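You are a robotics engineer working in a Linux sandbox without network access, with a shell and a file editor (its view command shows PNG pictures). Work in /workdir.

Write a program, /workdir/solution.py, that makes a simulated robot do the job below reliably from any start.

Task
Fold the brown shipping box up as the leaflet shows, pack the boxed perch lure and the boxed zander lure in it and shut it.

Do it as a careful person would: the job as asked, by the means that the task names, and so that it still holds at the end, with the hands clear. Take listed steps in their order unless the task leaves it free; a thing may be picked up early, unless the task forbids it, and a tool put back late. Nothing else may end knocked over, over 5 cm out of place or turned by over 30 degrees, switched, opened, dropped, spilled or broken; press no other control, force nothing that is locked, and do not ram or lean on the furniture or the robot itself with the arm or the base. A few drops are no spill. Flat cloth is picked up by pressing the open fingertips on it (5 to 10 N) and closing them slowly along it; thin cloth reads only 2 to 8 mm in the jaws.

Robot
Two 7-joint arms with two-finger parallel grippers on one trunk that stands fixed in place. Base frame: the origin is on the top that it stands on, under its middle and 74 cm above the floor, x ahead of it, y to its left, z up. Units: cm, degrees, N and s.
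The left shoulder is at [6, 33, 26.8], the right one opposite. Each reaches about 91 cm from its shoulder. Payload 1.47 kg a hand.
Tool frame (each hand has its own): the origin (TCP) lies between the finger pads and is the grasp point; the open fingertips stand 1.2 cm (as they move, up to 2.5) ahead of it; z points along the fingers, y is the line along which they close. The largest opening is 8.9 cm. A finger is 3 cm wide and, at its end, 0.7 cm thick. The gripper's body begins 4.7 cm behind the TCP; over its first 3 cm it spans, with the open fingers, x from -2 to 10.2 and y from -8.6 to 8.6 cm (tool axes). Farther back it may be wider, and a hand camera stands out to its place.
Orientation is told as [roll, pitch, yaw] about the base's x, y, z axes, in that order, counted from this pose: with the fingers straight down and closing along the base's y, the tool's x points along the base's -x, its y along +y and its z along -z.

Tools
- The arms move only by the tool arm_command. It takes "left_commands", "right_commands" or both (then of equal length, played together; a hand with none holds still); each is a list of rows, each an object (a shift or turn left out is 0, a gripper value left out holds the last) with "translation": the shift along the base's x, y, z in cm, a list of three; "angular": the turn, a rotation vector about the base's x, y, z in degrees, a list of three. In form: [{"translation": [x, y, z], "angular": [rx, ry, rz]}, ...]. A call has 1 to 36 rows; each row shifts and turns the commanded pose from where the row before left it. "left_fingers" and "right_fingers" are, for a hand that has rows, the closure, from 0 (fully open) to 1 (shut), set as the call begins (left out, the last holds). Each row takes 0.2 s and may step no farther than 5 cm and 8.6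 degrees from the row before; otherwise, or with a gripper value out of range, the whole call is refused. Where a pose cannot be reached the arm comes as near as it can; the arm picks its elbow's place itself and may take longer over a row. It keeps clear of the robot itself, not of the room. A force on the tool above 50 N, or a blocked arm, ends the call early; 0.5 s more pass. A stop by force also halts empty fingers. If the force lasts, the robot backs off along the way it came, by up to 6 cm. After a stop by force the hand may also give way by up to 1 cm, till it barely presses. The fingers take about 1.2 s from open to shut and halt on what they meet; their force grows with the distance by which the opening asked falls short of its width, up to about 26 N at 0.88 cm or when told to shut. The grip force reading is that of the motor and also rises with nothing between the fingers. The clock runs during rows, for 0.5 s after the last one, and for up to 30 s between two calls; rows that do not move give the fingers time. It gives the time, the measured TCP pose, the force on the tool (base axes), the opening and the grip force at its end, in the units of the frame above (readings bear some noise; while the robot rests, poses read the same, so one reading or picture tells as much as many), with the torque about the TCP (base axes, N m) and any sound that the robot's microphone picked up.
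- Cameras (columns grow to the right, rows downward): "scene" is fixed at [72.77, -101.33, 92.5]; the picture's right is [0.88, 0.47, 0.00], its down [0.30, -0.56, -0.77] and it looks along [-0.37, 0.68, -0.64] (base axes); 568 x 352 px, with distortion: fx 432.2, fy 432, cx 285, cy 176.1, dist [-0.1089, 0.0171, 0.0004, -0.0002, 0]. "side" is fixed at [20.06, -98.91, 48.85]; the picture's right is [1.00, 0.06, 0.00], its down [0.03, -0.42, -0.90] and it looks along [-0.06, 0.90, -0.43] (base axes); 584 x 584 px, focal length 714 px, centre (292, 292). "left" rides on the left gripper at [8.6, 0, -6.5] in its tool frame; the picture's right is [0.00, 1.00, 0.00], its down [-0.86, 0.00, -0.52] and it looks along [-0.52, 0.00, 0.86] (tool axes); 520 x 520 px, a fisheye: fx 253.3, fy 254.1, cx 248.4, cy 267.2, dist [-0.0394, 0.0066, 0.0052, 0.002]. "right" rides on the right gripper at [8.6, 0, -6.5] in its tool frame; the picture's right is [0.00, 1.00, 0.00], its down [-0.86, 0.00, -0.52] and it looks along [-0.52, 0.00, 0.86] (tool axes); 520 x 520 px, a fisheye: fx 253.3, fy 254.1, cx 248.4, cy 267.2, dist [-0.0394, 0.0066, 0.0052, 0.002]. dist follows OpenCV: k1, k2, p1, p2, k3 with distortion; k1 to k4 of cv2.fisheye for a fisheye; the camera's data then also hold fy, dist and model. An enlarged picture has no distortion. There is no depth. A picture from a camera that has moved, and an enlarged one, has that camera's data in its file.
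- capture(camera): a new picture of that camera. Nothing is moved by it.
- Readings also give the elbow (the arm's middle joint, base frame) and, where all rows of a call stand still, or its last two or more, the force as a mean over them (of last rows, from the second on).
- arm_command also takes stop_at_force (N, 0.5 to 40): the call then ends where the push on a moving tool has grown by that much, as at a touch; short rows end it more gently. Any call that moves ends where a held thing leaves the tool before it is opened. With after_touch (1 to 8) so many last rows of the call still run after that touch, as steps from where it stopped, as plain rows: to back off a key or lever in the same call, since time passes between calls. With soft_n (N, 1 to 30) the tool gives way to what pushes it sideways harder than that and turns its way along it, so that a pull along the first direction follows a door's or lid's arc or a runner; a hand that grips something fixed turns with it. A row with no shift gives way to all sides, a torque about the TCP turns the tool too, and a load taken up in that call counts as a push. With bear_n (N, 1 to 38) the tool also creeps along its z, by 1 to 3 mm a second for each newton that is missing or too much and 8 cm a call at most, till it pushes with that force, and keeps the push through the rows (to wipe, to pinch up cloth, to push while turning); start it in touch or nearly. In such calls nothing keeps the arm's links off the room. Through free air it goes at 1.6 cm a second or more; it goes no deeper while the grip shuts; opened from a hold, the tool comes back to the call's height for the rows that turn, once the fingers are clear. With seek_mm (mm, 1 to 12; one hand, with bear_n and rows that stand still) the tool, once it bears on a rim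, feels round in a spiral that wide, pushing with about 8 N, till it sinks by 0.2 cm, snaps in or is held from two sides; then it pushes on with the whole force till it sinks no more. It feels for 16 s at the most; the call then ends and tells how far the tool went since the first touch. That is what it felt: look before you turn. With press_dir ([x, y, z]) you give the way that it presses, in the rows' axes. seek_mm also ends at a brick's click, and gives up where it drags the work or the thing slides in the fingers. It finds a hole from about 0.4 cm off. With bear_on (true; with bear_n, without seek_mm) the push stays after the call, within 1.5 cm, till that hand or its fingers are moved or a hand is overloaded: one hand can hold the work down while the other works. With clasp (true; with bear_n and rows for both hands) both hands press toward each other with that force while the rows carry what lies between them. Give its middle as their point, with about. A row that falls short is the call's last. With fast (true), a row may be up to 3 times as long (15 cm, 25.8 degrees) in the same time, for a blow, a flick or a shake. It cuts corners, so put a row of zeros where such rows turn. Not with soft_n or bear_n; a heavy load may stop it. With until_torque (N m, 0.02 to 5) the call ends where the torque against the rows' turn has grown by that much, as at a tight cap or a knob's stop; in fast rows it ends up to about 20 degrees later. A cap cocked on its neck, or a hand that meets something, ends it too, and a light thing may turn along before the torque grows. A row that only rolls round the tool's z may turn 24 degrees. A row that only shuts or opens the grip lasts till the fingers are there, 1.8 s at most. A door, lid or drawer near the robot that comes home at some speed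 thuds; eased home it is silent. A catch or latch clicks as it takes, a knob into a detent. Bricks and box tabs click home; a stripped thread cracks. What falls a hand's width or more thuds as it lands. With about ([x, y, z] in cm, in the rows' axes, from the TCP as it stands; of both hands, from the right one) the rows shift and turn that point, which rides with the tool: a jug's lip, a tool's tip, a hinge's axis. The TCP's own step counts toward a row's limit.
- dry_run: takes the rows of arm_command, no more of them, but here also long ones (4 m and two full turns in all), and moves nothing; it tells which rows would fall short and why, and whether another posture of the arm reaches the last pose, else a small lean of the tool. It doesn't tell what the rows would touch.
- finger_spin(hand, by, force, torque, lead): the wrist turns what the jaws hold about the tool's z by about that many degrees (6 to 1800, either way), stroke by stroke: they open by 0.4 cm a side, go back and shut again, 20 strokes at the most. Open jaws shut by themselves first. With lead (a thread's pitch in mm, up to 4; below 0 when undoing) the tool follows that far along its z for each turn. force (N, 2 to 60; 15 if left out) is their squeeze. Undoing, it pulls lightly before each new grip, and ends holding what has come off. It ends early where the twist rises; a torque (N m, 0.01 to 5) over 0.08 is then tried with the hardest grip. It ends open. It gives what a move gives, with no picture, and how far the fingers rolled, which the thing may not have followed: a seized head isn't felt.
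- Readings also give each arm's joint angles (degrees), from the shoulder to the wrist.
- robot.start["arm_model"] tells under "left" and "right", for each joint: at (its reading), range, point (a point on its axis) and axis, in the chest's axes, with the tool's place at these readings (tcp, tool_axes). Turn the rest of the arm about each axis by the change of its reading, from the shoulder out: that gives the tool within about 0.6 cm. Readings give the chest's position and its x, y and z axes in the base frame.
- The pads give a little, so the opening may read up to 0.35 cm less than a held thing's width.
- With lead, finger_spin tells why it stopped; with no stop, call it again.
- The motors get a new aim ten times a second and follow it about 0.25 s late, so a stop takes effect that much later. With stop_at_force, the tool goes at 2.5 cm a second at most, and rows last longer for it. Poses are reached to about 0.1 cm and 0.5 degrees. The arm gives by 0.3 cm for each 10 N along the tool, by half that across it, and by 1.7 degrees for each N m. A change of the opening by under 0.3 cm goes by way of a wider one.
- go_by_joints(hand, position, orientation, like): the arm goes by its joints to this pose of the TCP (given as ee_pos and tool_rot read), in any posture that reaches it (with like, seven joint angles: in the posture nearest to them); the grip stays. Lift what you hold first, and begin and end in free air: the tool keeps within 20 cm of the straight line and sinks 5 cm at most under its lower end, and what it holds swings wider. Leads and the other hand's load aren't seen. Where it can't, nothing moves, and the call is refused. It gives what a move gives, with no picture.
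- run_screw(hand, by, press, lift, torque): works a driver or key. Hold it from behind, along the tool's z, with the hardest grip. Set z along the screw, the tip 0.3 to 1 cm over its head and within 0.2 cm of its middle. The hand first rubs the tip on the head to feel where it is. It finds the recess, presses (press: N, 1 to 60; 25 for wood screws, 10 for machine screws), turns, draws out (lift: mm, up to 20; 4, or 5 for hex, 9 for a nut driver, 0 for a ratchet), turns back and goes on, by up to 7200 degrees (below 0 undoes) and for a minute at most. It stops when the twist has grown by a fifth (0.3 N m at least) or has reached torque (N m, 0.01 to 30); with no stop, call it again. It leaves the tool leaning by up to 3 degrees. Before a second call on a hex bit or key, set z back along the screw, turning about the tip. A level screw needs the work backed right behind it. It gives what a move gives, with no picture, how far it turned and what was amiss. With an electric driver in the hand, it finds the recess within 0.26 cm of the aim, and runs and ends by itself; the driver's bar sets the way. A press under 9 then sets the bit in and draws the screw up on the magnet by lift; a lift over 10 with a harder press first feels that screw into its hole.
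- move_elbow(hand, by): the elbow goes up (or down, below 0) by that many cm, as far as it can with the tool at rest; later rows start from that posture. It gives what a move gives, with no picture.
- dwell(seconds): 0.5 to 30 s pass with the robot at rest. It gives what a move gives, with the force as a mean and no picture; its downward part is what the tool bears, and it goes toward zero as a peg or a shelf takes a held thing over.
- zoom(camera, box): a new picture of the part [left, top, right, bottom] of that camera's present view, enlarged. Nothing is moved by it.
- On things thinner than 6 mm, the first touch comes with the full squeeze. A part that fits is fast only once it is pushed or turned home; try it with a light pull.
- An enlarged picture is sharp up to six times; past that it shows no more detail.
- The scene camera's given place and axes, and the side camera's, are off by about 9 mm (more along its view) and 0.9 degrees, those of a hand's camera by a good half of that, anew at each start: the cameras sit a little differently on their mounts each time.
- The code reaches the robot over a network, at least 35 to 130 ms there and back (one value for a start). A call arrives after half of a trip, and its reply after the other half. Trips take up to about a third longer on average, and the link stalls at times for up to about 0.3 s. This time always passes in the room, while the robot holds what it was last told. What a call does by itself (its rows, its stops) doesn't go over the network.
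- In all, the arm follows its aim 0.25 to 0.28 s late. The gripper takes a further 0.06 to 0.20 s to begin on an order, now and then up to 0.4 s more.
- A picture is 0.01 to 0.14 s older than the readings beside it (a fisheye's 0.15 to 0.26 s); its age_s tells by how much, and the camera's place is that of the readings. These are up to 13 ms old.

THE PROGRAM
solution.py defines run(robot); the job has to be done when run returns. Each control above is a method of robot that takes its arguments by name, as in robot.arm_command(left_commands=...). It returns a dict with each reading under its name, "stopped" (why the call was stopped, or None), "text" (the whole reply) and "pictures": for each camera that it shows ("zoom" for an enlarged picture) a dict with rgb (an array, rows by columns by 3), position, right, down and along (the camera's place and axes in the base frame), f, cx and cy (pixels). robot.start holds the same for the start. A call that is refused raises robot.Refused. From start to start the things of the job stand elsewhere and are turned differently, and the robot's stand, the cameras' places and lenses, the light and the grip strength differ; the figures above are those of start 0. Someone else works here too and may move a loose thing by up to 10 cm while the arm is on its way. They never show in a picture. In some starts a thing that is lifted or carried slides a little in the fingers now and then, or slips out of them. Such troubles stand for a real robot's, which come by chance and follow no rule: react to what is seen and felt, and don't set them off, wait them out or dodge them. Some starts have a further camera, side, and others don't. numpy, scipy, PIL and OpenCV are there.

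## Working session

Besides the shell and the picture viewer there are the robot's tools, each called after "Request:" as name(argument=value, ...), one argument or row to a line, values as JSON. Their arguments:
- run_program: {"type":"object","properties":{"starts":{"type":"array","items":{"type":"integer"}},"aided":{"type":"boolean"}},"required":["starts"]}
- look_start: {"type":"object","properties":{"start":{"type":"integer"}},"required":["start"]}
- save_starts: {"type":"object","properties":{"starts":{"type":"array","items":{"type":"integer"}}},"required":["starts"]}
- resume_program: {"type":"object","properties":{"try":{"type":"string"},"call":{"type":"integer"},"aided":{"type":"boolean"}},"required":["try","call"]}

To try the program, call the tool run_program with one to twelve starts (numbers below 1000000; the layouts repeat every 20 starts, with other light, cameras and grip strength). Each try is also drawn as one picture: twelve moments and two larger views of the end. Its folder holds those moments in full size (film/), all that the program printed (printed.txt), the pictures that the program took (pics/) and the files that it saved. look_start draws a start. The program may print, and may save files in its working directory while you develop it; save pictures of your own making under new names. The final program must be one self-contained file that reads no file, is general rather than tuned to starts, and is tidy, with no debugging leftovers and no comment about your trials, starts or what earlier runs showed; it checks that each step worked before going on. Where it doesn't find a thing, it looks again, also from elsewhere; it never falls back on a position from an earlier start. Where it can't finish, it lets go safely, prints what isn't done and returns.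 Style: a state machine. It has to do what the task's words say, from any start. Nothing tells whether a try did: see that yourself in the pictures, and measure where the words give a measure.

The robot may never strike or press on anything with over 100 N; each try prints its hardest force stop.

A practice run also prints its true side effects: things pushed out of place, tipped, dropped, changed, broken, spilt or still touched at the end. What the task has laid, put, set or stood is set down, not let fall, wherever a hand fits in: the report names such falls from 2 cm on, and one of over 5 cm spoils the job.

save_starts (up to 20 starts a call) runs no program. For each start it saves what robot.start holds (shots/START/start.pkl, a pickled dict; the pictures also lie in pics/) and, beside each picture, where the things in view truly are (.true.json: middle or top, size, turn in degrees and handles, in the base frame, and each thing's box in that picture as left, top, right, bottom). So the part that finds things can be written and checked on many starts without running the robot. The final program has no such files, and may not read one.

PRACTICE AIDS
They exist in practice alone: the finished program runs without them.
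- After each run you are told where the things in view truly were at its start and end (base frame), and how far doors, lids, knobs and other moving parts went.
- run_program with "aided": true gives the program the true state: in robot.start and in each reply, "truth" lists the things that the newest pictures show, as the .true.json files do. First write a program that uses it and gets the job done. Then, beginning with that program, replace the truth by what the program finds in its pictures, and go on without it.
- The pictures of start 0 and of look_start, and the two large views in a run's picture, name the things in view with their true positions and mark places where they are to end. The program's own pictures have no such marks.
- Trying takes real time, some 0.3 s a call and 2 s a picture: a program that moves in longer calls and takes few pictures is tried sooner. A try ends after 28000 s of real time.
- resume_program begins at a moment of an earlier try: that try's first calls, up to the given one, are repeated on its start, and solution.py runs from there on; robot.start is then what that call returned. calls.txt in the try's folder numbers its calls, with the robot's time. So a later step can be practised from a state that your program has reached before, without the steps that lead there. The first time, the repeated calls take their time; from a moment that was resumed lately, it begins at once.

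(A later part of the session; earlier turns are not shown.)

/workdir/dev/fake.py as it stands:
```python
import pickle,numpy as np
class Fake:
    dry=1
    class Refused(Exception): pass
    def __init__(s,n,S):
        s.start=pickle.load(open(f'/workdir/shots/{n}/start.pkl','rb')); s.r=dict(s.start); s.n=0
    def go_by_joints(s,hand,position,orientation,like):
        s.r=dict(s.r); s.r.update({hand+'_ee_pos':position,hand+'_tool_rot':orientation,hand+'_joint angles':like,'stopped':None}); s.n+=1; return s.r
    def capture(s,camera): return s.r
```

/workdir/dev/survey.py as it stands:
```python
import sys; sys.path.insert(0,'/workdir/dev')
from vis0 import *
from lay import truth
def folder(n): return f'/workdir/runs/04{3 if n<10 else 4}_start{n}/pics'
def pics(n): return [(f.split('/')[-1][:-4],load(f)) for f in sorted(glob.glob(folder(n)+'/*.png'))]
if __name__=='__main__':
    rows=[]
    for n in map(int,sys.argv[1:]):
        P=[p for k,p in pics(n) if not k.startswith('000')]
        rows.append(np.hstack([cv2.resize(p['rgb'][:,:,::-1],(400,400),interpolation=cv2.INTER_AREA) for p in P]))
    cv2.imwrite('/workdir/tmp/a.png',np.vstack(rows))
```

```bash
cd /workdir/dev/src; cat i*.py; cat ../hook.py
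```

```text
# ---------------------------------------------------------------- the job

class Crew(Rehearsal):
    """Plays a recipe with the robot's hands."""

    def __init__(self, job, plan, thing):
        super().__init__(thing)
        self.job, self.hands = job, job.hands
        self.hand = dict(zip((WORKER, HELPER), plan.hands))
        self.asked = self.held_at = None
        self.hands.heard = ''

    def begin(self, *poses, **openings):
        self.move({role: [pose] for role, pose in zip(self.hand, poses)}, step=1.5)

    def move(self, ways, opening=None, **options):
        self.asked = next(iter(ways.values()))[-1]
        return self.hands.move({self.hand[role]: self.thing.pose @ np.array(way) for role, way in ways.items()},
                               opening={self.hand[role]: width for role, width in (opening or {}).items()}, **options)

    def hold(self, pose, force):
        super().hold(pose, force)
        if self.hands.force(self.hand[HELPER])[2] < force / 2:
            raise Setback('the holding finger found nothing to bear on')
        self.job.confirm(self.thing, self.hand[WORKER])
        self.held_at = position(self.hands.pose(self.hand[HELPER]))

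    def let_up(self, pose):
        hand = self.hand[HELPER]
        self.hands.move({hand: [self.hands.aim[hand]]}, rest=4, bear_n=5, press_dir=[0, 0, -1])
        super().let_up(pose)

    def wait(self, seconds):
        self.hands.wait(seconds)

    def push(self, direction):
        return self.hands.force(self.hand[WORKER]) @ self.thing.pose[:3, :3] @ direction

    def resisted(self, direction, force):
        return self.push(direction) > force

    def clicks(self):
        return self.hands.heard.count('click')

    def yielded(self):
        """How far the holding hand has given way."""
        return (position(self.hands.pose(self.hand[HELPER])) - self.held_at) @ self.thing.pose[:3, :3]

    def shortfall(self):
        return position(np.linalg.inv(self.thing.pose) @ self.hands.aim[self.hand[WORKER]]) - position(self.asked)


TABLE = Thing('table', BOARD, np.zeros(3))
SURVEY = [((33, 19, 29), (1, 0, 0), 0), ((30, 15, 29), (-0.9, -0.44, 0), -28)]


class Job:
    """The state machine: each state is a method that returns the next one."""

    def __init__(self, robot):
        self.hands = Hands(robot)
        self.room = Room(self.hands)
        self.eyes = Eyes(self.hands, self.room)
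        self.planner = Planner(self.hands, self.room)
        self.stages, self.step, self.plan = stages(), None, None
        self.box, self.board, self.arrived = None, None, False
        self.lures, self.packed, self.carrier = {}, set(), None
        self.tries = Counter()

    def run(self):
        state = self.survey
        while state:
            try:
                state = state()
            except Setback as setback:
                print(f'Setback: {setback}.')
                state = self.recover
            except Stuck as reason:
                print(f'Cannot go on: {reason}.')
                state = self.finish

    def count(self, what, limit):
        self.tries[what] += 1
        if self.tries[what] > limit:
            raise Stuck(f'too many tries to {what}')

    def is_done(self, step):
        if step.lure:
            return step.lure in self.packed
        return all(low <= self.box.angles.get(panel, 0) <= high for panel, (low, high) in step.limits.items())

    def left_to_do(self):
        stages = [[step for step in stage if not (self.box and self.is_done(step))] for stage in self.stages]
        return [stage for stage in stages if stage]

    # ------------------------------------------------------------ states

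    def survey(self):
        """Looks the table over with both hands and finds the blank, the board, the leaflet and the table's edge."""
        self.count('survey the table', 3)
        pictures = []
        for point, out, lean in SURVEY:
            left, right = (finger(vec(*point) * (1, side, 1), unit(vec(*out) * (1, side, 1)), lean) for side in (1, -1))
            self.approach(self.planner.cast([partial(stand_by, pose=left, helper=right)], TABLE, ['left']))
            pictures += self.eyes.look()
        self.eyes.learn_table_colour(pictures)
        box = self.eyes.search(Thing('box', BLANK), pictures)
        if box is None or self.eyes.quality(box, pictures)[0] < 0.5:
            raise Setback('the blank was not found')
        self.box = self.eyes.fit(box, pictures, reaches=(0.7, 0.4, 0.4, 0.3), learn=True)
        self.board = self.eyes.search(Thing('box', BOARD), pictures, ~self.box.footprint(1))
        chart(self.room, self.eyes, pictures, self.box, self.board)
        self.planner.lay_grid(self.box.place[2])
        return self.choose

    def choose(self):
        """Picks the next step that can be done with the box where it is."""
        stages = self.left_to_do()
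        if not stages:
            return self.finish
        first = stages[0][0]
        if first.lure and first.lure not in self.lures:
            self.step = first
            return self.find_lure
        for needed in (0.4 if self.arrived else ROOMY, 0):
            options = [(self.planner.plan(step, self.box, needed), step) for step in stages[0]]
            self.plan, self.step = max(options, key=lambda option: option[0].score if option[0] else -np.inf)
            if self.plan:
                self.arrived = False
                return self.pick if self.step.lure else self.fold
            relocation = self.planner.relocation(stages, self.box, ROOMY * bool(needed))
            if relocation:
                return partial(self.relocate, *relocation)
        raise Stuck('there is no place for the box where the arms can do the next step')

    def relocate(self, plan, place, last):
        self.count('move the box', 30)
        self.step = None
        self.play(plan, self.box)
        self.box.place, self.arrived = place, last
        self.track(self.box, self.eyes.look())
        return self.choose

    def fold(self):
        self.count(self.step.name, 6)
        self.play(self.plan, self.box)
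        self.box.angles.update(self.step.leaves)
        return self.inspect

    def inspect(self):
        pictures = self.eyes.look()
        self.box = self.eyes.measure(self.box, pictures, self.step.limits)
        self.track(self.box, pictures)
        if self.is_done(self.step):
            print(f'Done: {self.step.name}.')
        else:
            print(f'Not done yet: {self.step.name}.')
            self.planner.failed.append((self.step.name, self.box.place))
        return self.choose

    def find_lure(self):
        """Looks at the board from one side after another till the lure shows."""
        name = self.step.lure
        self.count(f'find the {name} lure', 8)
        self.view(self.board, self.tries[f'find the {name} lure'])
        pictures = self.eyes.look()
        lure = self.eyes.search(Thing(name, CARD, level=BOARD_TOP), pictures)
        if lure is None or self.eyes.quality(lure, pictures)[0] < 0.4:
            return self.find_lure
        for slant in (0, 20, -20):
            picks = [partial(pick_case, way=way, slant=slant) for way in (1, -1)]
            self.step.hands = [hand for hand in SIDE if self.planner.cast(picks, lure, [hand], 0.5)]
            if self.step.hands:
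                self.step.recipes = [partial(recipe, slant=slant) for recipe in self.step.recipes]
                self.lures[name] = lure, picks
                return self.choose
        raise Stuck(f'no hand reaches the {name} lure')

    def pick(self):
        self.count(self.step.name, 8)
        hand, (lure, picks) = self.plan.hands[0], self.lures.pop(self.step.lure)
        self.play(self.planner.cast(picks, lure, [hand]), lure)
        if abs(self.hands.opening(hand) - CASE[1]) > 0.6:
            raise Setback('the lure is not in the hand')
        self.carrier = hand
        return self.put

    def put(self):
        self.play(self.planner.cast(self.step.recipes, self.box, [self.carrier]), self.box)
        self.carrier = None
        self.eyes.look()
        self.packed.add(self.step.lure)
        return self.choose

    def recover(self):
        """Lets go, lifts the hands and looks at the box anew."""
        self.count('recover', 25)
        self.withdraw()
        if self.box is None:
            return self.survey
        self.track(self.box, self.eyes.look())
        return self.inspect if self.step and not self.step.lure else self.choose

    def finish(self):
        try:
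            self.withdraw()
        except Setback as setback:
            print(f'The hands could not be lifted: {setback}.')
        left = [step.name for stage in self.left_to_do() for step in stage]
        print(f'Not done: {"; ".join(left)}.' if left else 'The box is folded, packed and shut.')

    # ------------------------------------------------------------ what the states share

    def withdraw(self):
        self.hands.wait(0.5)
        for hand in SIDE:
            pose = self.hands.aim[hand] = self.hands.pose(hand)
            if 0.15 < self.hands.opening(hand) < 1.5:
                self.hands.open({hand: 3})
            for _ in range(8 * (pose[2, 3] < 16)):
                with suppress(OutOfReach):
                    self.hands.move({hand: [shift((17 - pose[2, 3]) * Z) @ pose]}, step=1.2)
                    break

    def view(self, thing, number):
        """Brings a hand's camera over a thing, from another side for each `number`."""
        for turned in (0, 40, -40, 80, -80, 120, -120, 160):
            outs = [turn(Z, 100 * number + turned + side)[:3, 0] for side in (0, 180)]
            plan = self.planner.cast([partial(stand_by, pose=finger(d * out + 19 * Z, out)) for out in outs for d in (2, 7)], thing, needed=0.5)
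            if plan:
                return self.approach(plan)
        raise Setback('no hand can be brought to look there')

    def track(self, thing, pictures):
        """Finds the thing again, near its last place or else anywhere."""
        found = self.eyes.fit(thing, pictures)
        if self.eyes.quality(found, pictures)[0] < 0.4:
            found = self.eyes.search(thing, pictures)
            if found is None or self.eyes.quality(found, pictures)[0] < 0.4:
                raise Setback(f'the {thing.name} was not found')
        thing.place = found.place

    def confirm(self, thing, *cameras):
        """Takes a last look before a thing is touched."""
        before = thing.place
        self.track(thing, self.eyes.look(*cameras))
        if length(wrap(thing.place - before) * (1, 1, 0.3)) > 2:
            raise Setback(f'the {thing.name} has moved')

    def play(self, plan, thing):
        try:
            self.approach(plan)
            self.hands.check_reach(dict(zip(plan.hands, plan.ways)))
            self.confirm(thing)
            plan.recipe(Crew(self, plan, thing))
        except OutOfReach as refusal:
            for hand in refusal.hands:
                self.planner.shunned[hand] = np.vstack([self.planner.shunned[hand], plan.joints[plan.hands.index(hand)]])
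            raise

    def approach(self, plan):
        """Takes both hands to where a plan begins, one after the other, parking them first if they are in each other's way."""
        if plan is None:
            raise Setback('the arms cannot reach there')
        widths = {hand: width for hand, width in zip(plan.hands, plan.openings) if width is not None}
        goals = [(hand, joints, pose) for hand, joints, pose in zip(plan.hands, plan.joints, plan.poses)]
        parks = [(hand, joints, None) for hand in SIDE if hand != self.carrier for joints in self.planner.parking(hand)[::2]]
        detours = [[]] + [[park] for park in parks] + [[a, b] for a, b in itertools.permutations(parks, 2) if a[0] != b[0]]
        for detour, order in itertools.product(detours, (goals, goals[::-1])):
            at, legs = {hand: self.hands.joints(hand) for hand in SIDE}, []
            for n, (hand, joints, pose) in enumerate(detour + order):
                clearance = partial(self.clearance, hand, at[OTHER[hand]])
                if np.abs(joints - at[hand]).max() < 1.5:
                    continue
                if n <= len(detour) and mutual_room(arm_balls(hand, joints), arm_balls(OTHER[hand], at[OTHER[hand]]), False) < 0:
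                    break
                waypoints = route(at[hand], joints, clearance)
                if waypoints is None:
                    break
                legs.append((hand, waypoints, pose))
                at[hand] = joints
            else:
                self.hands.open({hand: min(width, self.hands.opening(hand)) for hand, width in widths.items()})
                for leg in legs:
                    travel(self.hands, *leg)
                return self.hands.open(widths)
        raise Setback('no free way was found for the arms')

    def clearance(self, hand, other_joints, joints):
        """How clear an arm on its way is of the room, the table, the other arm and the box."""
        room, balls = self.planner.arm_room(hand, joints)
        low, radius = balls[..., WRIST_AND_HAND, :], RADIUS[WRIST_AND_HAND]
        if hand == self.carrier:
            low = np.concatenate([low, apply(tool_pose(hand, joints), vec((5.5, 0, 2), (-5.5, 0, 2)))], -2)
            radius = np.r_[radius, 2, 2]
        gaps = low[..., 2] - 3.5
        if self.box:
            gaps = np.minimum(gaps, cKDTree(apply(self.box.pose, BLANK.surface(self.box.angles)[0])).query(low)[0] - 1)
        return np.stack([room, (gaps - radius).min(-1), mutual_room(balls, arm_balls(OTHER[hand], other_joints), False)], -1)


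def run(robot):
    Job(robot).run()
import pickle, time, os
np.set_printoptions(precision=1, suppress=True, linewidth=200)
CHEAT = True
NAMES = {'lid flap': 'flap', 'right lid wing': 'right wing', 'left lid wing': 'left wing'}
def short(n): return n if n in ('lid', 'flap') else ''.join(w[0] for w in n.split())
class Spy:
    def __init__(s, robot):
        s.r, s.start, s.Refused, s.truth, s.n, s.job, s.clock = robot, robot.start, robot.Refused, {}, 0, None, 0
        s.log = open('log.txt', 'w'); s.note(robot.start); s.last = robot.start; s.looks = 0; s.frame = np.eye(4)
    def note(s, r):
        s.clock = r.get('clock', s.clock)
        for t in r.get('truth') or []:
            n = t['name'].replace('brown shipping box ', ''); s.truth[NAMES.get(n, n)] = t
    def say(s, *a): print(f'{s.n:3d} {s.clock:5.0f}', *a, file=s.log, flush=True)
    def angles(s): return {n: t['now'] for n, t in s.truth.items() if 'now' in t}
    def place(s, n='brown shipping box'): t = s.truth[n]; return vec(*t['centre'][:2], t['yaw'])
    def __getattr__(s, tool):
        def call(**k):
            before = s.last
            try: r = getattr(s.r, tool)(**k)
            except s.Refused as e: s.n += 1; s.say(tool, 'REFUSED', e, *[f'{a}={np.round(v, 1).tolist()}' for a, v in k.items() if a in ('position', 'orientation', 'like')]); s.refused = k; raise
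            s.n += 1; s.note(r)
            if tool in ('arm_command', 'go_by_joints', 'dwell'):
                hs = [h for h in SIDE if h + '_commands' in k or k.get('hand') == h or tool == 'dwell']; out = ''
                frame = np.linalg.inv(s.frame); s.last = r
                for h in SIDE:
                    F = frame[:3, :3] @ vec(*r[h + '_force']); pose = shift(vec(*r[h + '_ee_pos']))
                    pose[:3, :3] = Rotation.from_euler('xyz', r[h + '_tool_rot'], degrees=True).as_matrix(); o = float(np.clip(r[h + '_opening'], 0, 8.9))
                    tip = position(frame @ backed(pose @ FINGERS_DOWN, -tip_ahead(o)))
                    if h in hs and tool != 'dwell' or length(F) > 2.5: out += f' {h[0]}{"*" * (h in hs)} tip{tip} F{F} o{o:.1f}'
                    if tool == 'arm_command' and h in hs:
                        q0, q1 = vec(*before[h + '_joint angles']), vec(*r[h + '_joint angles']); way = [tool_pose(h, q0)]
                        for row in k[h + '_commands']: way.append(moved(way[-1], vec(*row['translation']), vec(*row.get('angular', [0, 0, 0]))))
                        if r['stopped']: way = [way[0], tool_pose(h, q1)]
                        dev = np.abs(follow(h, q0[None], way[::3] + way[-1:])[0, -1] - q1).max()
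                        if dev > 6: out += f' DEV{dev:.0f} q{np.round(q1).astype(int)} mutual{ball_gaps(arm_balls(h, q0), arm_balls(OTHER[h], vec(*r[OTHER[h] + "_joint angles"])), slice(0, 12)).min():.1f}'
                    if tool == 'go_by_joints' and h in hs: out += f' q{np.round(r[h + "_joint angles"]).astype(int)} dq{np.abs(vec(*r[h + "_joint angles"]) - k["like"]).max():.0f}'
                extra = [l for l in r['text'].split('\n') if not l.startswith(('left_', 'right_', 'chest', 'clock', 'truth')) and len(l) < 400 and l.strip()]
                s.say(tool[:3], *[f'{a}={k[a]}' for a in ('stop_at_force', 'bear_n') if a in k], out, r.get('heard') or '', *[e[:150] for e in extra[:4] if 'allow a turn' not in e] * (bool(r['stopped']) and 'as was asked' not in r['stopped'] or 'reach' in r['text']), '(touch)' * ('as was asked' in str(r['stopped'])))
            if tool == 'dry_run' and 'fall short' in r['text']: s.say('dry_run', r['text'][:500])
            return r
        return call
def watched(robot):
    spy = Spy(robot); job = spy.job = Job(spy); look, measure, play, track = job.eyes.look, job.eyes.measure, job.play, job.track
    def state():
        return f'{spy.place()} ' + ' '.join(f'{short(n)}={a:.0f}' for n, a in sorted(spy.angles().items()) if abs(a) > 1.5) if 'brown shipping box' in spy.truth else ''
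    def my_look(*cameras):
        P = look(*cameras); spy.looks += 1
        shots = [(p.hand, {k: (cv2.imencode('.png', np.asarray(v))[1] if k == 'rgb' else v) for k, v in p.shot.items()}) for p in P]
        pickle.dump(dict(shots=shots, reading={k: v for k, v in job.hands.reading.items() if k != 'pictures'}, truth=dict(spy.truth), errors=dict(job.eyes.errors), colour=job.eyes.table_colour,
                         box=job.box and (job.box.place, dict(job.box.angles)), step=job.step and job.step.name, call=spy.n), open(f'look{spy.looks:03d}.pkl', 'wb'))
        spy.say(f'look{spy.looks}', state()); return P
    def my_measure(thing, P, panels):
        got = measure(thing, P, panels); true = spy.angles()
        line = 'measure ' + ' '.join(f'{short(n)} {got.angles[n]:.0f}/{true.get(n, np.nan):.0f}' for n in panels); spy.say(line); print('   ', line, '|', state())
        return got.changed(**{n: a for n, a in true.items() if n in panels}) if CHEAT else got
    def my_track(thing, P):
        before = thing.place
        try: track(thing, P)
        except Setback as lost:
            spy.say('LOST', lost)
            if not CHEAT: raise
        finally:
            n = 'brown shipping box' if thing.shape is BLANK else f'boxed {thing.name} lure'
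            if n in spy.truth:
                e = wrap(thing.place - spy.place(n)); e[2] = e[2] if thing.shape is BLANK else (e[2] + 90) % 180 - 90
                spy.say('track', thing.name, 'moved', wrap(thing.place - before), 'error', e, 'quality %.2f %d' % job.eyes.quality(thing, P), 'BIG' * bool(length(e[:2]) > .35 or abs(e[2]) > 1.6))
                if CHEAT and (length(e[:2]) > .6 or abs(e[2]) > 3): spy.say('CHEATED'); thing.place = thing.place - e
    def my_play(plan, thing):
        if plan:
            f = getattr(plan.recipe, 'func', plan.recipe).__name__; kw = getattr(plan.recipe, 'keywords', {})
            rank = [i for i, r in enumerate(job.step.recipes) if r is plan.recipe] if job.step else ''
            line = f'PLAY {f} {job.step.name if job.step else ""} {rank} {plan.hands[0]} {"".join("!" if j[5] < 0 else "." for j in plan.joints)} at {thing.place} score {plan.score:.1f} cpu {time.process_time():.0f}'
            spy.say(line); print(spy.n, line); spy.frame = thing.pose
        play(plan, thing)
    job.eyes.look, job.eyes.measure, job.play, job.track = my_look, my_measure, my_play, my_track
    if spy.clock > 5:
        search = job.eyes.search
        for c in ('left', 'right', 'scene'): job.hands.call('capture', camera=c)
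        job.withdraw()
        def my_search(thing, *a): return search(thing.changed(**spy.angles()) if thing.shape is BLANK and job.box is None else thing, *a)
        job.eyes.search = my_search
        job.packed = {n for n in ('perch', 'zander') if f'boxed {n} lure' in spy.truth and length(spy.place(f'boxed {n} lure')[:2] - spy.place()[:2]) < 6}
    global print
    plain = print
    def print(*a, **k):
        plain(*a, **k)
        if 'file' not in k and str(a[0]).startswith(('Setback', 'Not', 'Cannot')): spy.say(*a)
    return spy, job
LIMIT = 5
def run(robot):
    spy, job = watched(robot); count = job.count
    def limited(what, limit):
        if job.tries['recover'] + len(job.planner.failed) >= LIMIT: raise Stuck('dev limit')
        count(what, limit)
    job.count = limited
    try: job.run(); job.eyes.look()
    except Exception:
        import traceback; spy.say(traceback.format_exc()); print('CRASH', traceback.format_exc()[-500:])
```

```bash
cd /workdir/runs; for s in 15 0; do echo == $s; grep -n "PLAY fold_front" 054_start$s/log.txt; done; awk '/PLAY fold_front/{c++} c>=1{print}' 054_start15/log.txt | head -60 | cut -c1-200; cat ../dev/xh.py ../dev/x3.py
```

```text
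== 15
181:167   417 PLAY fold_front fold the front wall [1] right .. at [ 42.2   2.8 325.2] score 5.8 cpu 126
226:208   512 PLAY fold_front fold the front wall [1] right .. at [ 42.3   2.7 324. ] score 6.6 cpu 133
== 0
296:277   624 PLAY fold_front fold the front wall [1] left .. at [ 32.9 -12.1 190.5] score 3.7 cpu 143
167   417 PLAY fold_front fold the front wall [1] right .. at [ 42.2   2.8 325.2] score 5.8 cpu 126
168   423 go_  r* tip[  1.  -22.5  10. ] F[-0.1 -0.6  0. ] o0.0 q[-26 -51  61 157  49  65 121] dq1  
169   425 go_  l* tip[ 7.5  3.1 39.6] F[-0.3 -0.2  0.4] o0.0 q[-38 -20  58 104  33  64 156] dq1  
170   427 go_  l* tip[-1.   8.1 11.5] F[-0.7 -0.  -0.1] o0.0 q[ 21   8   0 123  24  56 151] dq0  
172   428 dwe   
174   428 look23 [ 42.2   2.8 -35. ] lbe=85 lfe=87 ls=88 rbe=88 rfe=85 rs=87
174   428 track box moved [ 0.2 -0.  -0.3] error [ 0.1 -0.  -0.1] quality 0.50 235 
175   430 arm  l* tip[-0.8  8.2 11.6] F[-0.2  0.7  0. ] o0.0 r* tip[  1.1 -22.4  10. ] F[-0.4  0.7 -0.3] o0.0  
176   435 arm stop_at_force=6  l* tip[-0.8  4.4  1.1] F[ 0.5  0.6 -0.2] o0.0  
177   437 arm bear_n=34  l* tip[-0.6  4.4  0.3] F[-13.1  -2.2  34.2] o0.0  
178   438 dwe  l* tip[-0.6  4.4  0.3] F[-12.6  -2.4  32.9] o0.0  
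179   438 look24 [ 42.4   2.7 -35. ] lbe=85 lfe=87 ls=88 rbe=88 rfe=85 rs=87
179   438 track box moved [ 0.1 -0.1 -0. ] error [ 0.  -0.  -0.1] quality 0.89 55 
180   443 arm stop_at_force=6  l tip[-0.5  4.4  0.3] F[-8.8 -2.3 31.3] o0.0 r* tip[  1.2 -21.7   0.5] F[-0.7 -0.6 -0.3] o0.0  
181   445 arm stop_at_force=2  l tip[-0.4  4.4  0.3] F[-10.   -1.1  33.7] o0.0 r* tip[  1.2 -21.7   0. ] F[0.4 0.4 0.2] o0.0  (touch)
182   447 arm  l tip[-0.4  4.4  0.3] F[-9.4 -0.5 33.7] o0.0 r* tip[  1.2 -20.8   0. ] F[-1.4 -3.5  4.3] o0.0  
183   449 arm  l tip[-0.4  4.4  0.3] F[-8.4 -2.2 33.4] o0.0 r* tip[  1.2 -20.8   0. ] F[-2.3 -7.3  6.5] o0.0  
184   456 arm  l tip[-0.3  4.5  0.3] F[-7.2 -1.8 31.8] o0.0 r* tip[  1.2 -16.5   9.3] F[ 0.4 -3.7  2. ] o0.0  
185   458 arm  l tip[-0.3  4.5  0.3] F[-7.3 -0.2 33.2] o0.0 r* tip[  1.2 -15.2  10.3] F[-0.3 -1.5  1.1] o0.0  
186   462 arm  l tip[-0.3  4.5  0.3] F[-6.4 -0.6 31.5] o0.0 r* tip[ 1.2 -8.3 10. ] F[-0.3 -1.7  1.2] o0.0  
187   470 arm  l tip[-0.3  4.5  0.3] F[-7.2 -1.7 34.2] o0.0 r* tip[ 1.3 -0.8  4.5] F[ 0.6 -0.5  4.5] o0.0  
188   472 arm  l tip[-0.3  4.5  0.3] F[-7.2 -1.4 33.8] o0.0 r* tip[ 1.2 -1.5  2.3] F[1.1 2.4 1.5] o0.0  
189   474 arm  l tip[-0.3  4.5  0.3] F[-7.5 -1.5 34.3] o0.0 r* tip[ 1.3 -1.9  1. ] F[0.8 2.2 0.9] o0.0  
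190   480 arm  l tip[-0.1  4.   0.3] F[-3.  -6.5 32.4] o0.0 r* tip[ 1.1 -4.4  1.7] F[-0.9 15.  -0.4] o0.0  
191   482 arm  l tip[-0.1  4.   0.3] F[-1.8 -8.8 31. ] o0.0 r* tip[ 1.1 -4.7  1.7] F[-1.1 13.6 -0.2] o0.0  
192   486 arm  l tip[-0.1  4.   0.3] F[-2.  -7.8 31.5] o0.0 r* tip[ 1.1 -3.3  1.6] F[-0.5  0.7 -0.2] o0.0  
193   488 arm  l tip[-0.1  4.   0.3] F[-2.4 -7.  33.3] o0.0 r* tip[ 1.3 -2.4  7.7] F[-0.5  0.4  0. ] o0.0  
194   490 arm  l tip[-0.1  4.   0.3] F[-1.8 -6.7 32.9] o0.0 r* tip[ 1.2 -6.2  7.4] F[-1.2  0.  -0.6] o0.0  
195   493 arm  l tip[-0.   4.   0.3] F[-2.1 -6.3 33.3] o0.0 r* tip[ 1.2 -6.2  6.6] F[-3.5 -4.4 18. ] o0.0  
196   494 arm  l tip[-0.   4.1  0.3] F[-2.8 -6.9 33.6] o0.0 r* tip[ 1.2 -6.4  7.5] F[0.1 0.2 0.1] o0.0  
197   496 arm  l tip[-0.   4.1  0.3] F[-2.3 -7.  33. ] o0.0 r* tip[ 4.3 -6.3  7.3] F[-0.7  0.6  0.2] o0.0  
198   499 arm  l tip[-0.   4.1  0.3] F[-2.1 -7.1 32.7] o0.0 r* tip[ 4.2 -6.2  6.6] F[-5.  -5.4 18.3] o0.0  
199   500 arm  l tip[-0.   4.1  0.3] F[-1.3 -6.2 33.3] o0.0 r* tip[ 4.1 -6.3  7.6] F[-0.3  0.4 -0.6] o0.0  
200   502 arm  l tip[-0.   4.1  0.3] F[-2.  -7.3 33. ] o0.0 r* tip[-3.9 -6.3  7.3] F[-0.4  0.7 -0.7] o0.0  
201   506 arm  l tip[-0.   4.1  0.3] F[-1.7 -6.9 33. ] o0.0 r* tip[-3.9 -6.2  6.6] F[-3.4 -7.1 19.2] o0.0  
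202   507 arm  l tip[-0.   4.1  0.3] F[-2.  -6.4 33.1] o0.0 r* tip[-3.8 -6.3  7.6] F[-1.   0.3 -0.1] o0.0  
203   508 arm  l tip[-0.   4.1  0.3] F[-1.5 -6.5 33.2] o0.0 r* tip[  1.1 -10.2  12.2] F[ 0.2  0.  -0.3] o0.0  
204   510 arm bear_n=5  l* tip[-0.5  4.4  0.4] F[3.3 0.6 4.9] o0.0  
205   511 arm  l* tip[-0.9  8.1 11.1] F[ 1.   0.2 -0.1] o0.0  
206   512 dwe   
208   512 look25 [ 42.3   2.7 -36. ] fw=90 iw=109 lbe=85 lfe=90 ls=89 rbe=87 rfe=90 rs=89 wt=70
208   512 measure fw 87/90 iw 102/109
208   512 track box moved [0.4 0.1 0.7] error [0.6 0.2 0.5] quality 0.44 258 BIG
208   512 CHEATED
208   512 Not done yet: fold the front wall.
208   512 PLAY fold_front fold the front wall [1] right .. at [ 42.3   2.7 324. ] score 6.6 cpu 133
209   519 go_  r* tip[  1.  -22.5  10. ] F[0.2 0.8 0.5] o0.0 q[-26 -53  62 157  50  66 122] dq1  
211   520 dwe   
213   520 look26 [ 42.3   2.7 -36. ] fw=90 iw=109 lbe=85 lfe=90 ls=89 rbe=87 rfe=90 rs=89 wt=70
213   520 track box moved [0.4 0.1 0.5] error [0.4 0.1 0.5] quality 0.42 195 BIG
214   521 arm  l* tip[-0.9  8.5 11.6] F[ 1.2 -0.3  0.2] o0.0 r* tip[  1.5 -22.1  10. ] F[-0.7 -0.2  1.1] o0.0  
215   526 arm stop_at_force=6  l* tip[-0.9  4.7  1.4] F[ 0.5 -0.1  0.2] o0.0  
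216   529 arm bear_n=34  l* tip[-0.6  4.7  0.3] F[-11.8  -1.3  33.3] o0.0  
217   530 dwe  l* tip[-0.6  4.7  0.3] F[-10.5  -0.3  33.4] o0.0  
218   530 look27 [ 42.5   2.6 -36. ] fw=90 iw=109 lbe=85 lfe=90 ls=89 rbe=87 rfe=90 rs=89 wt=70
218   530 track box moved [-0.2  0.1 -2.4] error [-0.   0.3 -1.9] quality 0.47 5 BIG
219   535 arm stop_at_force=6  l tip[-0.5  4.7  0.3] F[-9.8 -1.  32.6] o0.0 r* tip[  0.2 -21.6   0.5] F[-0.4 -0.  -0.3] o0.0  
220   537 arm stop_at_force=2  l tip[-0.4  4.7  0.3] F[-9.5 -0.9 32.7] o0.0 r* tip[  0.2 -21.6   0. ] F[-0.7 -0.2  0.9] o0.0  (touch)
221   539 arm  l tip[-0.4  4.7  0.3] F[-9.2 -0.8 33. ] o0.0 r* tip[  0.3 -20.5   0. ] F[-0.7 -0.9  0.3] o0.0  
222   541 arm  l tip[-0.4  4.7  0.3] F[-8.8 -2.  32.7] o0.0 r* tip[  0.4 -20.2  -0. ] F[ 0.7 -1.8  3.1] o0.0  
class Lab:
    def __init__(s, robot, cam='left'):
        s.spy = Spy(robot); s.hands = Hands(s.spy); s.cam = cam
        for c in ('left', 'right', 'scene'): s.hands.call('capture', camera=c)
        s.box = Thing('box', BLANK, s.spy.place(), angles=s.spy.angles()); s.spy.frame = s.box.pose; s.inv = np.linalg.inv(s.box.pose)
    def go(s, hand, *poses, **k): return s.hands.move({hand: s.box.pose @ np.array(poses)}, **k)
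    def st(s, tag, hand, corner=0, names=('front wall', 'wall top', 'inner wall')):
        s.hands.call('capture', camera=s.cam); a = s.spy.angles(); o = s.hands.opening(hand)
        tip = position(s.inv @ s.hands.pose(hand) @ shift(vec(corner * PAD, 0, tip_ahead(o)))); R = s.inv[:3, :3]
        print(s.spy.n, tag, np.round(tip, 2).tolist(), 'F', R @ s.hands.force(hand), 'other', R @ s.hands.force(OTHER[hand]), *[f'{short(n)}={a.get(n, np.nan):.0f}' for n in names],
              'box', np.round(apply(s.inv, vec(s.spy.truth['brown shipping box']['centre']))[0], 1), s.hands.heard); s.hands.heard = ''
def run(robot):
    L = Lab(robot); h = 'right'; at = beside(vec(1, -6.65, 0), -Y)
    L.st('start', h, 1)
    L.go(h, at(-3.1, .65, 8, 1), step=.3); L.st('low', h, 1)
    for r, z, lean in ((-2.5, .7, 6), (-1.8, 1.1, 2), (-1.1, 1.3, 0), (-.5, 1.4, 0), (0, 1.5, 0), (.5, 1.55, 0), (.9, 1.6, 0)):
        L.go(h, at(r, z, lean, 1), step=.1, rest=2); L.st(f'p{r}', h, 1)
    for r in (.4, -.1, -.6, -1.4):
        L.go(h, at(r, 1.6, 0, 1), step=.2, rest=2); L.st(f'b{r}', h, 1)
    L.go(h, at(-2.2, 2.5, 6, 1), at(-2.2, 7.5, 6, 1), at(0, 7.5, corner=0), step=1); L.st('over', h)
    for z in (6.6, 6.3, 6, 5.7):
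        L.go(h, at(0, z, corner=0), step=.15, rest=2); L.st(f'z{z}', h)
    L.go(h, at(0, 8, corner=0)); L.st('up', h)
```

```bash
cd /workdir/dev; cat sim.py; cat build.sh; cat offline.py; cat r2.py
```

```text
import numpy as np, mujoco, math, cv2
from scipy.spatial.transform import Rotation as Rot
from scipy.spatial import ConvexHull
R0=np.diag([-1.,1.,-1.])
def rect(a,b,c,d): return [(a,c),(b,c),(b,d),(a,d)]
def mir(P,su=1,sv=1): return [(su*u,sv*v) for u,v in P]
EAR=[(9.7,6.3),(15.4,6.3),(15.4,10.8),(14.55,12.3),(9.7,12.3)]
WING=[(8.97,13.35),(10.2,13.6),(11.5,14.6),(12.8,16.2),(13.7,17.8),(14.25,19.5),(14.25,22.2),(8.97,24.3)]
PAN={'base':(None,None,None,0,rect(-9.4,9.4,-6.65,6.65))}
for n,s in(('right',1),('left',-1)):
    PAN[n+' side']=('base',(s*9.4,0),(0,-s),12.6,mir(rect(9.4,15.5,-6.3,6.3),s))
    for m,t in(('back',1),('front',-1)): PAN[f'{n} {m} ear']=(n+' side',(s*12,t*6.3),(t,0),5.7,mir(EAR,s,t))
PAN['front wall']=('base',(0,-6.65),(-1,0),19,rect(-9.5,9.5,-12.75,-6.65))
PAN['wall top']=('front wall',(0,-12.75),(-1,0),18.2,rect(-9.1,9.1,-13.45,-12.75))
PAN['inner wall']=('wall top',(0,-13.45),(-1,0),18.2,rect(-9,9,-19.35,-13.45))
PAN['back wall']=('base',(0,6.65),(1,0),19,rect(-9.5,9.5,6.65,12.75))
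PAN['lid']=('back wall',(0,12.75),(1,0),18,rect(-8.97,8.97,12.75,25))
PAN['lid flap']=('lid',(0,25),(1,0),16.6,[(-8.3,25),(8.3,25),(7.3,30.2),(-7.3,30.2)])
for n,s in(('right',1),('left',-1)): PAN[n+' lid wing']=('lid',(s*8.97,19),(0,-s),11,mir(WING,s))
def tip_ahead(o):
    a=math.acos((o/2-0.9)/5.5)-math.atan2(4.2039,3.5465)
    return 3.5465*math.sin(a)+4.2039*math.cos(a)-2.99
def f(v): return ' '.join('%.6f'%x for x in np.ravel(v))
def build(box,mu_f,mu_c,kk,lures):
    meshes=[]
    def mesh(V,extra=''):
        V=np.array(V,float)
        if len(V)==8 and all(len(set(V[:,i]))==2 for i in range(3)): return f'<geom type="box" pos="{f(V.mean(0)/100)}" size="{f(np.ptp(V,axis=0)/200)}" {extra}/>'
        meshes.append(f'<mesh name="m{len(meshes)}" vertex="{f(np.array(V)/100)}"/>'); return f'<geom type="mesh" mesh="m{len(meshes)-1}" {extra}/>'
    def body(n):
        par,pv,ax,L,P=PAN[n]; s=f'<body name="{n}"'
        if par is None:
            a=math.radians(box[2])/2; s+=f' pos="{box[0]/100} {box[1]/100} 0.0015" quat="{math.cos(a)} 0 0 {math.sin(a)}"><joint type="free" name="box" armature="0.002"/>'
        else:
            k=kk*L/12.6*57.3
            s+=f'><joint name="{n}" pos="{pv[0]/100} {pv[1]/100} 0" axis="{ax[0]} {ax[1]} 0" stiffness="{k}" damping="{k*0.03}" frictionloss="{k*math.radians(8)}" armature="2e-4" solreffriction="0.004 1" solimpfriction="0.999 0.9999 0.001" range="-178 178"/>'
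        s+=mesh([(u,v,z) for u,v in P for z in(-.15,.15)],f'density="170" friction="{mu_c}"')
        return s+''.join(body(c) for c in PAN if PAN[c][0]==n)+'</body>'
    def cub(x0,x1,y0,y1,z0,z1): return [(x,y,z) for x in(x0,x1) for y in(y0,y1) for z in(z0,z1)]
    def hand(h):
        G=f'priority="1" friction="{mu_f}" contype="2" conaffinity="1" density="1"'
        s=f'<body name="{h}" gravcomp="1"><inertial pos="0 0 0" mass="1" diaginertia=".004 .004 .004"/>'
        for i,k in enumerate((6000,6000,3500)): s+=f'<joint name="{h}{i}" type="slide" axis="{f(np.eye(3)[i])}" stiffness="{k}" damping="200"/>'
        s+=f'<joint name="{h}r" type="ball" stiffness="34" damping="1"/>'
        s+=mesh([(x*a,y*b,z) for a,b,z in((2.3,5.1,-4.7),(3.7,4.7,-15.3)) for x in(1,-1) for y in(1,-1)],G)
        s+=mesh(cub(-3.7,3.7,-3.7,3.7,-25,-15.3),G)+mesh(cub(-5.6,-3.3,-1.3,1.3,-12,-8.3),G)+mesh(cub(7.5,10.9,-1.3,1.3,-10,-6.6),G)
        for t in(1,-1):
            s+=f'<body name="{h}f{t}" gravcomp="1"><inertial pos="0 0 0" mass=".1" diaginertia="1e-4 1e-4 1e-4"/><joint name="{h}y{t}" type="slide" axis="0 {t} 0" stiffness="6000" damping="120" range="0 .0445" solreflimit="0.004 1" solimplimit="0.99 0.999 0.001" armature="0.5"/><joint name="{h}z{t}" type="slide" axis="0 0 1" stiffness="100000" damping="400" armature="0.5"/>'
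            s+=mesh(cub(-1.55,1.55,0,t*.68,-1.5,2.42),G)+mesh(cub(-.8,.8,t*.6,t*1.35,-2.2,1.65),G)
            s+=mesh([(x,t*y,z) for x in(-.8,.8) for y,z in((.3,-2),(1.4,-1.7),(5.1,-3.6),(5.1,-4.5),(.6,-4.5))],G)+'</body>'
        return s+'</body>'
    eq=''.join(f'<joint joint1="{h}y1" joint2="{h}y-1" solref="0.004 1"/>' for h in('left','right'))
    L=''.join(f'<body name="lure{i}" pos="{x/100} {y/100} .011" euler="0 0 {a}"><freejoint/><geom type="box" size=".0725 .024 .01" mass=".04" friction="0.5"/></body>' for i,(x,y,a) in enumerate(lures))
    B=body('base')+hand('left')+hand('right')+L
    return f'''<mujoco><option timestep="0.002" integrator="implicitfast" cone="elliptic" impratio="10"><flag multiccd="enable"/></option>
<default><geom solref="0.005 1" solimp="0.98 0.995 0.001"/></default><asset>{''.join(meshes)}</asset>
<worldbody><geom type="plane" size="2 2 .1" friction="0.45"/>{B}</worldbody><equality>{eq}</equality></mujoco>'''
class Refused(Exception): pass
class Robot:
    Refused=Refused
    def __init__(s,box=(33,5,90),mu_f=0.6,mu_c=0.45,kk=0.0012,lures=(),angles=None,seed=0,noise=1):
        s.m=m=mujoco.MjModel.from_xml_string(build(box,mu_f,mu_c,kk,lures)); s.d=d=mujoco.MjData(m); m.dof_armature[:3]=0.5; mujoco.mj_setConst(m,d); s.dv={h:m.joint(h+'0').dofadr[0] for h in('left','right')}; s.qq=np.zeros(4)
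        s.rng=np.random.default_rng(seed); s.noise=noise; s.frames=[]; s.every=0; s.next=0; s.maxf=0; s.locked=False; s.sound=None
        s.hn=[n for n in PAN if n!='base']; s.qa=np.array([m.joint(n).qposadr[0] for n in s.hn])
        s.cmd={'left':[np.array([45,30,30.]),R0],'right':[np.array([45,-30,30.]),R0]}
        s.want={h:8.9 for h in s.cmd}; s.op=dict(s.want); s.bear={}
        s.ad={h:m.joint(h+'0').qposadr[0] for h in s.cmd}
        for h in s.cmd: s.aim(h,*s.cmd[h],init=True); a=s.ad[h]; d.qpos[a:a+11]=m.qpos_spring[a:a+11]
        for n,(q,st) in (angles or {}).items():
            a=m.joint(n).qposadr[0]; d.qpos[a]=math.radians(q); m.qpos_spring[a]=math.radians(st)
        mujoco.mj_forward(m,d); s.start=s.reply(); s.start['truth']=s.truth()
    def aim(s,h,p,R,init=False):
        a=s.ad[h]; q=s.m.qpos_spring; q[a:a+3]=p/100; mujoco.mju_mat2Quat(s.qq,np.ascontiguousarray(R).ravel()); q[a+3:a+7]=s.qq
        o=s.op[h] if init else s.opening(h)
        w=max(s.op[h] if s.want[h]>0 or s.op[h]>0 else -0.88,o-0.88)
        q[a+7]=q[a+9]=w/200; q[a+8]=q[a+10]=(tip_ahead(min(max(o,0),8.9))-2.42)/100
    def opening(s,h): a=s.ad[h]; return (s.d.qpos[a+7]+s.d.qpos[a+9])*100
    def force(s,h): a=s.ad[h]; v=s.dv[h]; return (s.d.qpos[a:a+3]-s.m.qpos_spring[a:a+3])*[6000,6000,3500]+200*s.d.qvel[v:v+3]
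    def tick(s,aims):
        dt=0.01
        for h in s.cmd:
            s.op[h]+=np.clip(s.want[h]-s.op[h],-7.4*dt,7.4*dt); p,R=aims.get(h,s.cmd[h])
            if h in s.bear:
                b=s.bear[h]; b[2]+=np.clip((b[0]+s.force(h)@b[1])*0.15,-2,2)*dt; p=p+b[1]*b[2]
            s.aim(h,p,R)
        q=np.degrees(s.d.qpos[s.qa]); st=np.degrees(s.m.qpos_spring[s.qa]); t=0.6*np.sign(q)*np.maximum(abs(q)-15,0)
        go=(t-st)*np.sign(q)>0; go&=abs(q-st)>15
        s.m.qpos_spring[s.qa]=np.radians(np.where(go,st+(t-st)*dt/1.5,st))
        A=dict(zip(s.hn,q))
        if not s.locked and A['front wall']>80 and A['front wall']+A['wall top']+A['inner wall']>264:
            s.locked=True; s.sound='click'
            for n in('front wall','wall top','inner wall'):
                j=s.m.joint(n); s.m.qpos_spring[j.qposadr[0]]=math.radians(90); j.stiffness[:]*=20; s.m.dof_damping[j.dofadr[0]]*=20
        mujoco.mj_step(s.m,s.d,5)
        if s.every and s.d.time>=s.next: s.snap(); s.next=s.d.time+s.every
        s.maxf=max(s.maxf,*[np.linalg.norm(s.force(h)) for h in s.cmd])
    def free(s,h):
        if h in s.bear: b=s.bear.pop(h); s.cmd[h][0]=s.cmd[h][0]+b[1]*b[2]
    def seg(s,tgt,T,stop=None,f0=None):
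        n=max(1,round(T*100)); D={h:(tgt[h][0]-s.cmd[h][0],Rot.from_matrix(tgt[h][1]@s.cmd[h][1].T).as_rotvec()) for h in tgt}
        for i in range(1,n+1):
            a={h:(s.cmd[h][0]+D[h][0]*i/n,cv2.Rodrigues(D[h][1]*i/n)[0]@s.cmd[h][1]) for h in tgt}
            s.tick(a)
            for h in tgt:
                F=s.force(h)
                if np.linalg.norm(F)>50 or (stop and np.linalg.norm(F-f0[h])>stop):
                    for g in tgt: s.cmd[g]=list(a[g])
                    return 'force'
        for h in tgt: s.cmd[h]=list(tgt[h])
    def rest(s,T):
        for i in range(round(T*100)): s.tick({})
    def reply(s,stopped=None):
        r={'clock':s.d.time,'stopped':stopped,'text':'','pictures':{}}
        if s.sound: r['text']='heard: '+s.sound; r['heard']=s.sound; s.sound=None
        for h in s.cmd:
            a=s.ad[h]; r[h+'_ee_pos']=list(s.d.qpos[a:a+3]*100)
            r[h+'_tool_rot']=list(Rot.from_matrix(Rot.from_quat(np.roll(s.d.qpos[a+3:a+7],-1)).as_matrix()@R0).as_euler('xyz',degrees=True))
            r[h+'_force']=list(s.force(h)+s.noise*s.rng.normal(0,.4,3)); r[h+'_opening']=round(s.opening(h),2)
        return r
    def arm_command(s,left_commands=None,right_commands=None,left_fingers=None,right_fingers=None,stop_at_force=None,bear_n=None,bear_on=False,press_dir=None):
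        rows={h:c for h,c in(('left',left_commands),('right',right_commands)) if c}; st=None
        for h,v in(('left',left_fingers),('right',right_fingers)):
            if v is not None: s.want[h]=8.9*(1-v)
        for h in rows:
            s.free(h)
            if bear_n: s.bear[h]=[bear_n,np.array(press_dir,float) if press_dir is not None else s.cmd[h][1][:,2],0.]
        f0={h:s.force(h) for h in rows}
        for i in range(len(next(iter(rows.values())))):
            tgt={h:(s.cmd[h][0]+rows[h][i].get('translation',0),Rot.from_rotvec(np.radians(rows[h][i].get('angular',[0,0,0]))).as_matrix()@s.cmd[h][1]) for h in rows}
            T=0.2
            if stop_at_force: T=max(T,*[np.linalg.norm(tgt[h][0]-s.cmd[h][0])/2.5 for h in rows])
            st=s.seg(tgt,T,stop_at_force,f0)
            if st: break
        s.rest(0.5)
        while any(abs(s.want[h]-s.op[h])>.01 for h in rows): s.rest(.1)
        if not bear_on:
            for h in rows: s.free(h)
        return s.reply(st)
    def go_by_joints(s,hand,position,orientation,like=None):
        s.free(hand); st=s.seg({hand:(np.array(position,float),Rot.from_euler('xyz',orientation,degrees=True).as_matrix()@R0)},1.5); s.rest(.3); return s.reply(st)
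    def dwell(s,seconds): s.rest(seconds); return s.reply()
    def angles(s): return dict(zip(s.hn,np.degrees(s.d.qpos[s.qa])))
    def truth(s):
        b=s.d.body('base'); R=b.xmat.reshape(3,3)
        return [{'name':'brown shipping box','centre':[round(float(x),2) for x in b.xpos*100],'yaw':round(math.degrees(math.atan2(R[1,0],R[0,0])),1),'tilt':round(math.degrees(math.acos(min(1,R[2,2]))))}]+[{'name':'brown shipping box '+n,'now':q} for n,q in s.angles().items()]
    def capture(s,camera): r=s.reply(); r['truth']=s.truth(); r['pictures']={camera:None}; return r
    def snap(s,tag=''):
        m,d=s.m,s.d; G=[]
        for g in range(1,m.ngeom):
            if m.geom_type[g]==7: i=m.geom_dataid[g]; V=m.mesh_vert[m.mesh_vertadr[i]:m.mesh_vertadr[i]+m.mesh_vertnum[i]]
            else: V=np.array([(x,y,z) for x in(1,-1) for y in(1,-1) for z in(1,-1)])*m.geom_size[g]
            G.append((m.body(m.geom_bodyid[g]).name,(V@d.geom_xmat[g].reshape(3,3).T+d.geom_xpos[g])*100))
        s.frames.append((f'{d.time:.1f} {tag}',G))
    def film(s,fn,c,yaw,view='vz',rng=((-22,12),(-1,19)),sc=9,cols=4,frames=None):
        a=math.radians(yaw); B=np.array([[math.cos(a),math.sin(a),0],[-math.sin(a),math.cos(a),0],[0,0,1]]); ims=[]
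        ix=['uvz'.index(k) for k in view]; W,H=[int((r[1]-r[0])*sc) for r in rng]
        for tag,G in frames or s.frames:
            im=np.full((H,W,3),255,'u1')
            for n,V in G:
                q=((V-[c[0],c[1],0])@B.T)[:,ix]; q=np.c_[(q[:,0]-rng[0][0])*sc,(rng[1][1]-q[:,1])*sc]
                col=(200,0,0) if n[:5] in('left','leftf') else (0,140,0) if n[:6] in('right','rightf') else (0,170,255) if 'ear' in n else (170,170,170) if 'side' in n else (200,0,200) if 'wing' in n or 'lure' in n else (0,0,160)
                cv2.polylines(im,[cv2.convexHull((q*16).astype('i4'))],True,col,1,cv2.LINE_AA,4)
            cv2.putText(im,tag,(3,12),0,.4,(0,0,0)); im[:,0]=im[0]=0; ims.append(im)
        while len(ims)%cols: ims.append(np.full((H,W,3),255,'u1'))
        cv2.imwrite(fn,np.vstack([np.hstack(ims[i:i+cols]) for i in range(0,len(ims),cols)]))
#!/bin/bash
cd /workdir; python3 - "$@" <<'P'
import sys,glob
open('solution.py','w').write('\n\n'.join(open(f).read().strip('\n')+'\n' for f in sorted(glob.glob('dev/src/*.py'))+sys.argv[1:]))
P
python3 -m py_compile solution.py && wc -l solution.py
import sys,json,glob,pickle,time,importlib,numpy as np,cv2
sys.path.insert(0,'/workdir/dev')
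import survey
src='\n\n'.join(open(f).read() for f in sorted(glob.glob('/workdir/dev/src/*.py')))
open('/workdir/tmp/S.py','w').write(src); sys.path.insert(0,'/workdir/tmp')
import S
from S import *
from fake import Fake
def survey_setup(n):
    """pictures of the survey run with a stand-in for the readings"""
    R=Fake(n,S); hands=Hands(R); room=Room(hands); eyes=Eyes(hands,room)
    P=[(k,p) for k,p in survey.pics(n) if not k.startswith('000')]
    out=[]
    for i,(pt,d,lean) in enumerate((((33,19,29),(1,0,0),0),((30,15,29),(-.9,-.44,0),-28))):
        r=dict(R.start)
        for h in SIDE:
            pose=finger(vec(*pt)*(1,SIDE[h],1),unit(vec(*d)*(1,SIDE[h],1)),lean)
            r[h+'_ee_pos']=position(pose); r[h+'_tool_rot']=Rotation.from_matrix((pose@FINGERS_DOWN)[:3,:3]).as_euler('xyz',degrees=True); r[h+'_joint angles']=joints_for(h,pose,35,1)
        hands.reading=r
        for k,p in P[2*i:2*i+2]: out.append(Picture(p,k[4:],hands,eyes))
    eyes.learn_table_colour(out)
    return hands,room,eyes,out
def draw(picture,things,s=1):
    im=np.clip(np.asarray(picture.shot['rgb'])[:,:,::-1]*1.4,0,255).astype('u1'); im[picture.clear==0]//=2; im[picture.clear==0,0]+=60
    im=cv2.resize(im,None,fx=s,fy=s,interpolation=cv2.INTER_CUBIC)
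    for t in things:
        e=Edges(t,picture,0.35); a=e.agreement()
        for p,k,o in zip(e.pixels+e.rim[:,None]*e.normals,a,e.outward):
            cv2.circle(im,tuple(np.round((p+.5)*s-.5).astype(int).tolist()),1,((0,255,0) if o else (255,255,0)) if k>0 else (0,0,255),-1)
    return im
def true_box(T):
    b=T['brown shipping box']; c=vec(*b['centre'][:2]); yaw=b['yaw']; num=den=0
    for name,(u,v) in {'left side':(-12.45,0),'right side':(12.45,0),'inner wall':(0,-16.45),'lid':(0,18.9),'lid flap':(0,27.7)}.items():
        t=T.get('brown shipping box '+name)
        if t and t['centre'][2]<0.3:
            d=vec(*t['centre'][:2])-c; w=u*u+v*v; num+=w*wrap(math.degrees(math.atan2(d[1],d[0])-math.atan2(v,u))-yaw); den+=w
    return vec(*c,yaw+(num/den if den else 0))
import sys,pickle,cv2,numpy as np
d=sys.argv[1]; ims=[]
for n in sys.argv[2:]:
    L=pickle.load(open(f'{d}/look{int(n):03d}.pkl','rb'))
    for h,s in L['shots']:
        im=cv2.imdecode(s['rgb'],1)[:,:,::-1]; ims.append(np.clip(im*1.3,0,255).astype('u1'))
while len(ims)%2: ims.append(ims[0]*0)
cv2.imwrite('tmp/a.png',np.vstack([np.hstack(ims[i:i+2]) for i in range(0,len(ims),2)]))
```

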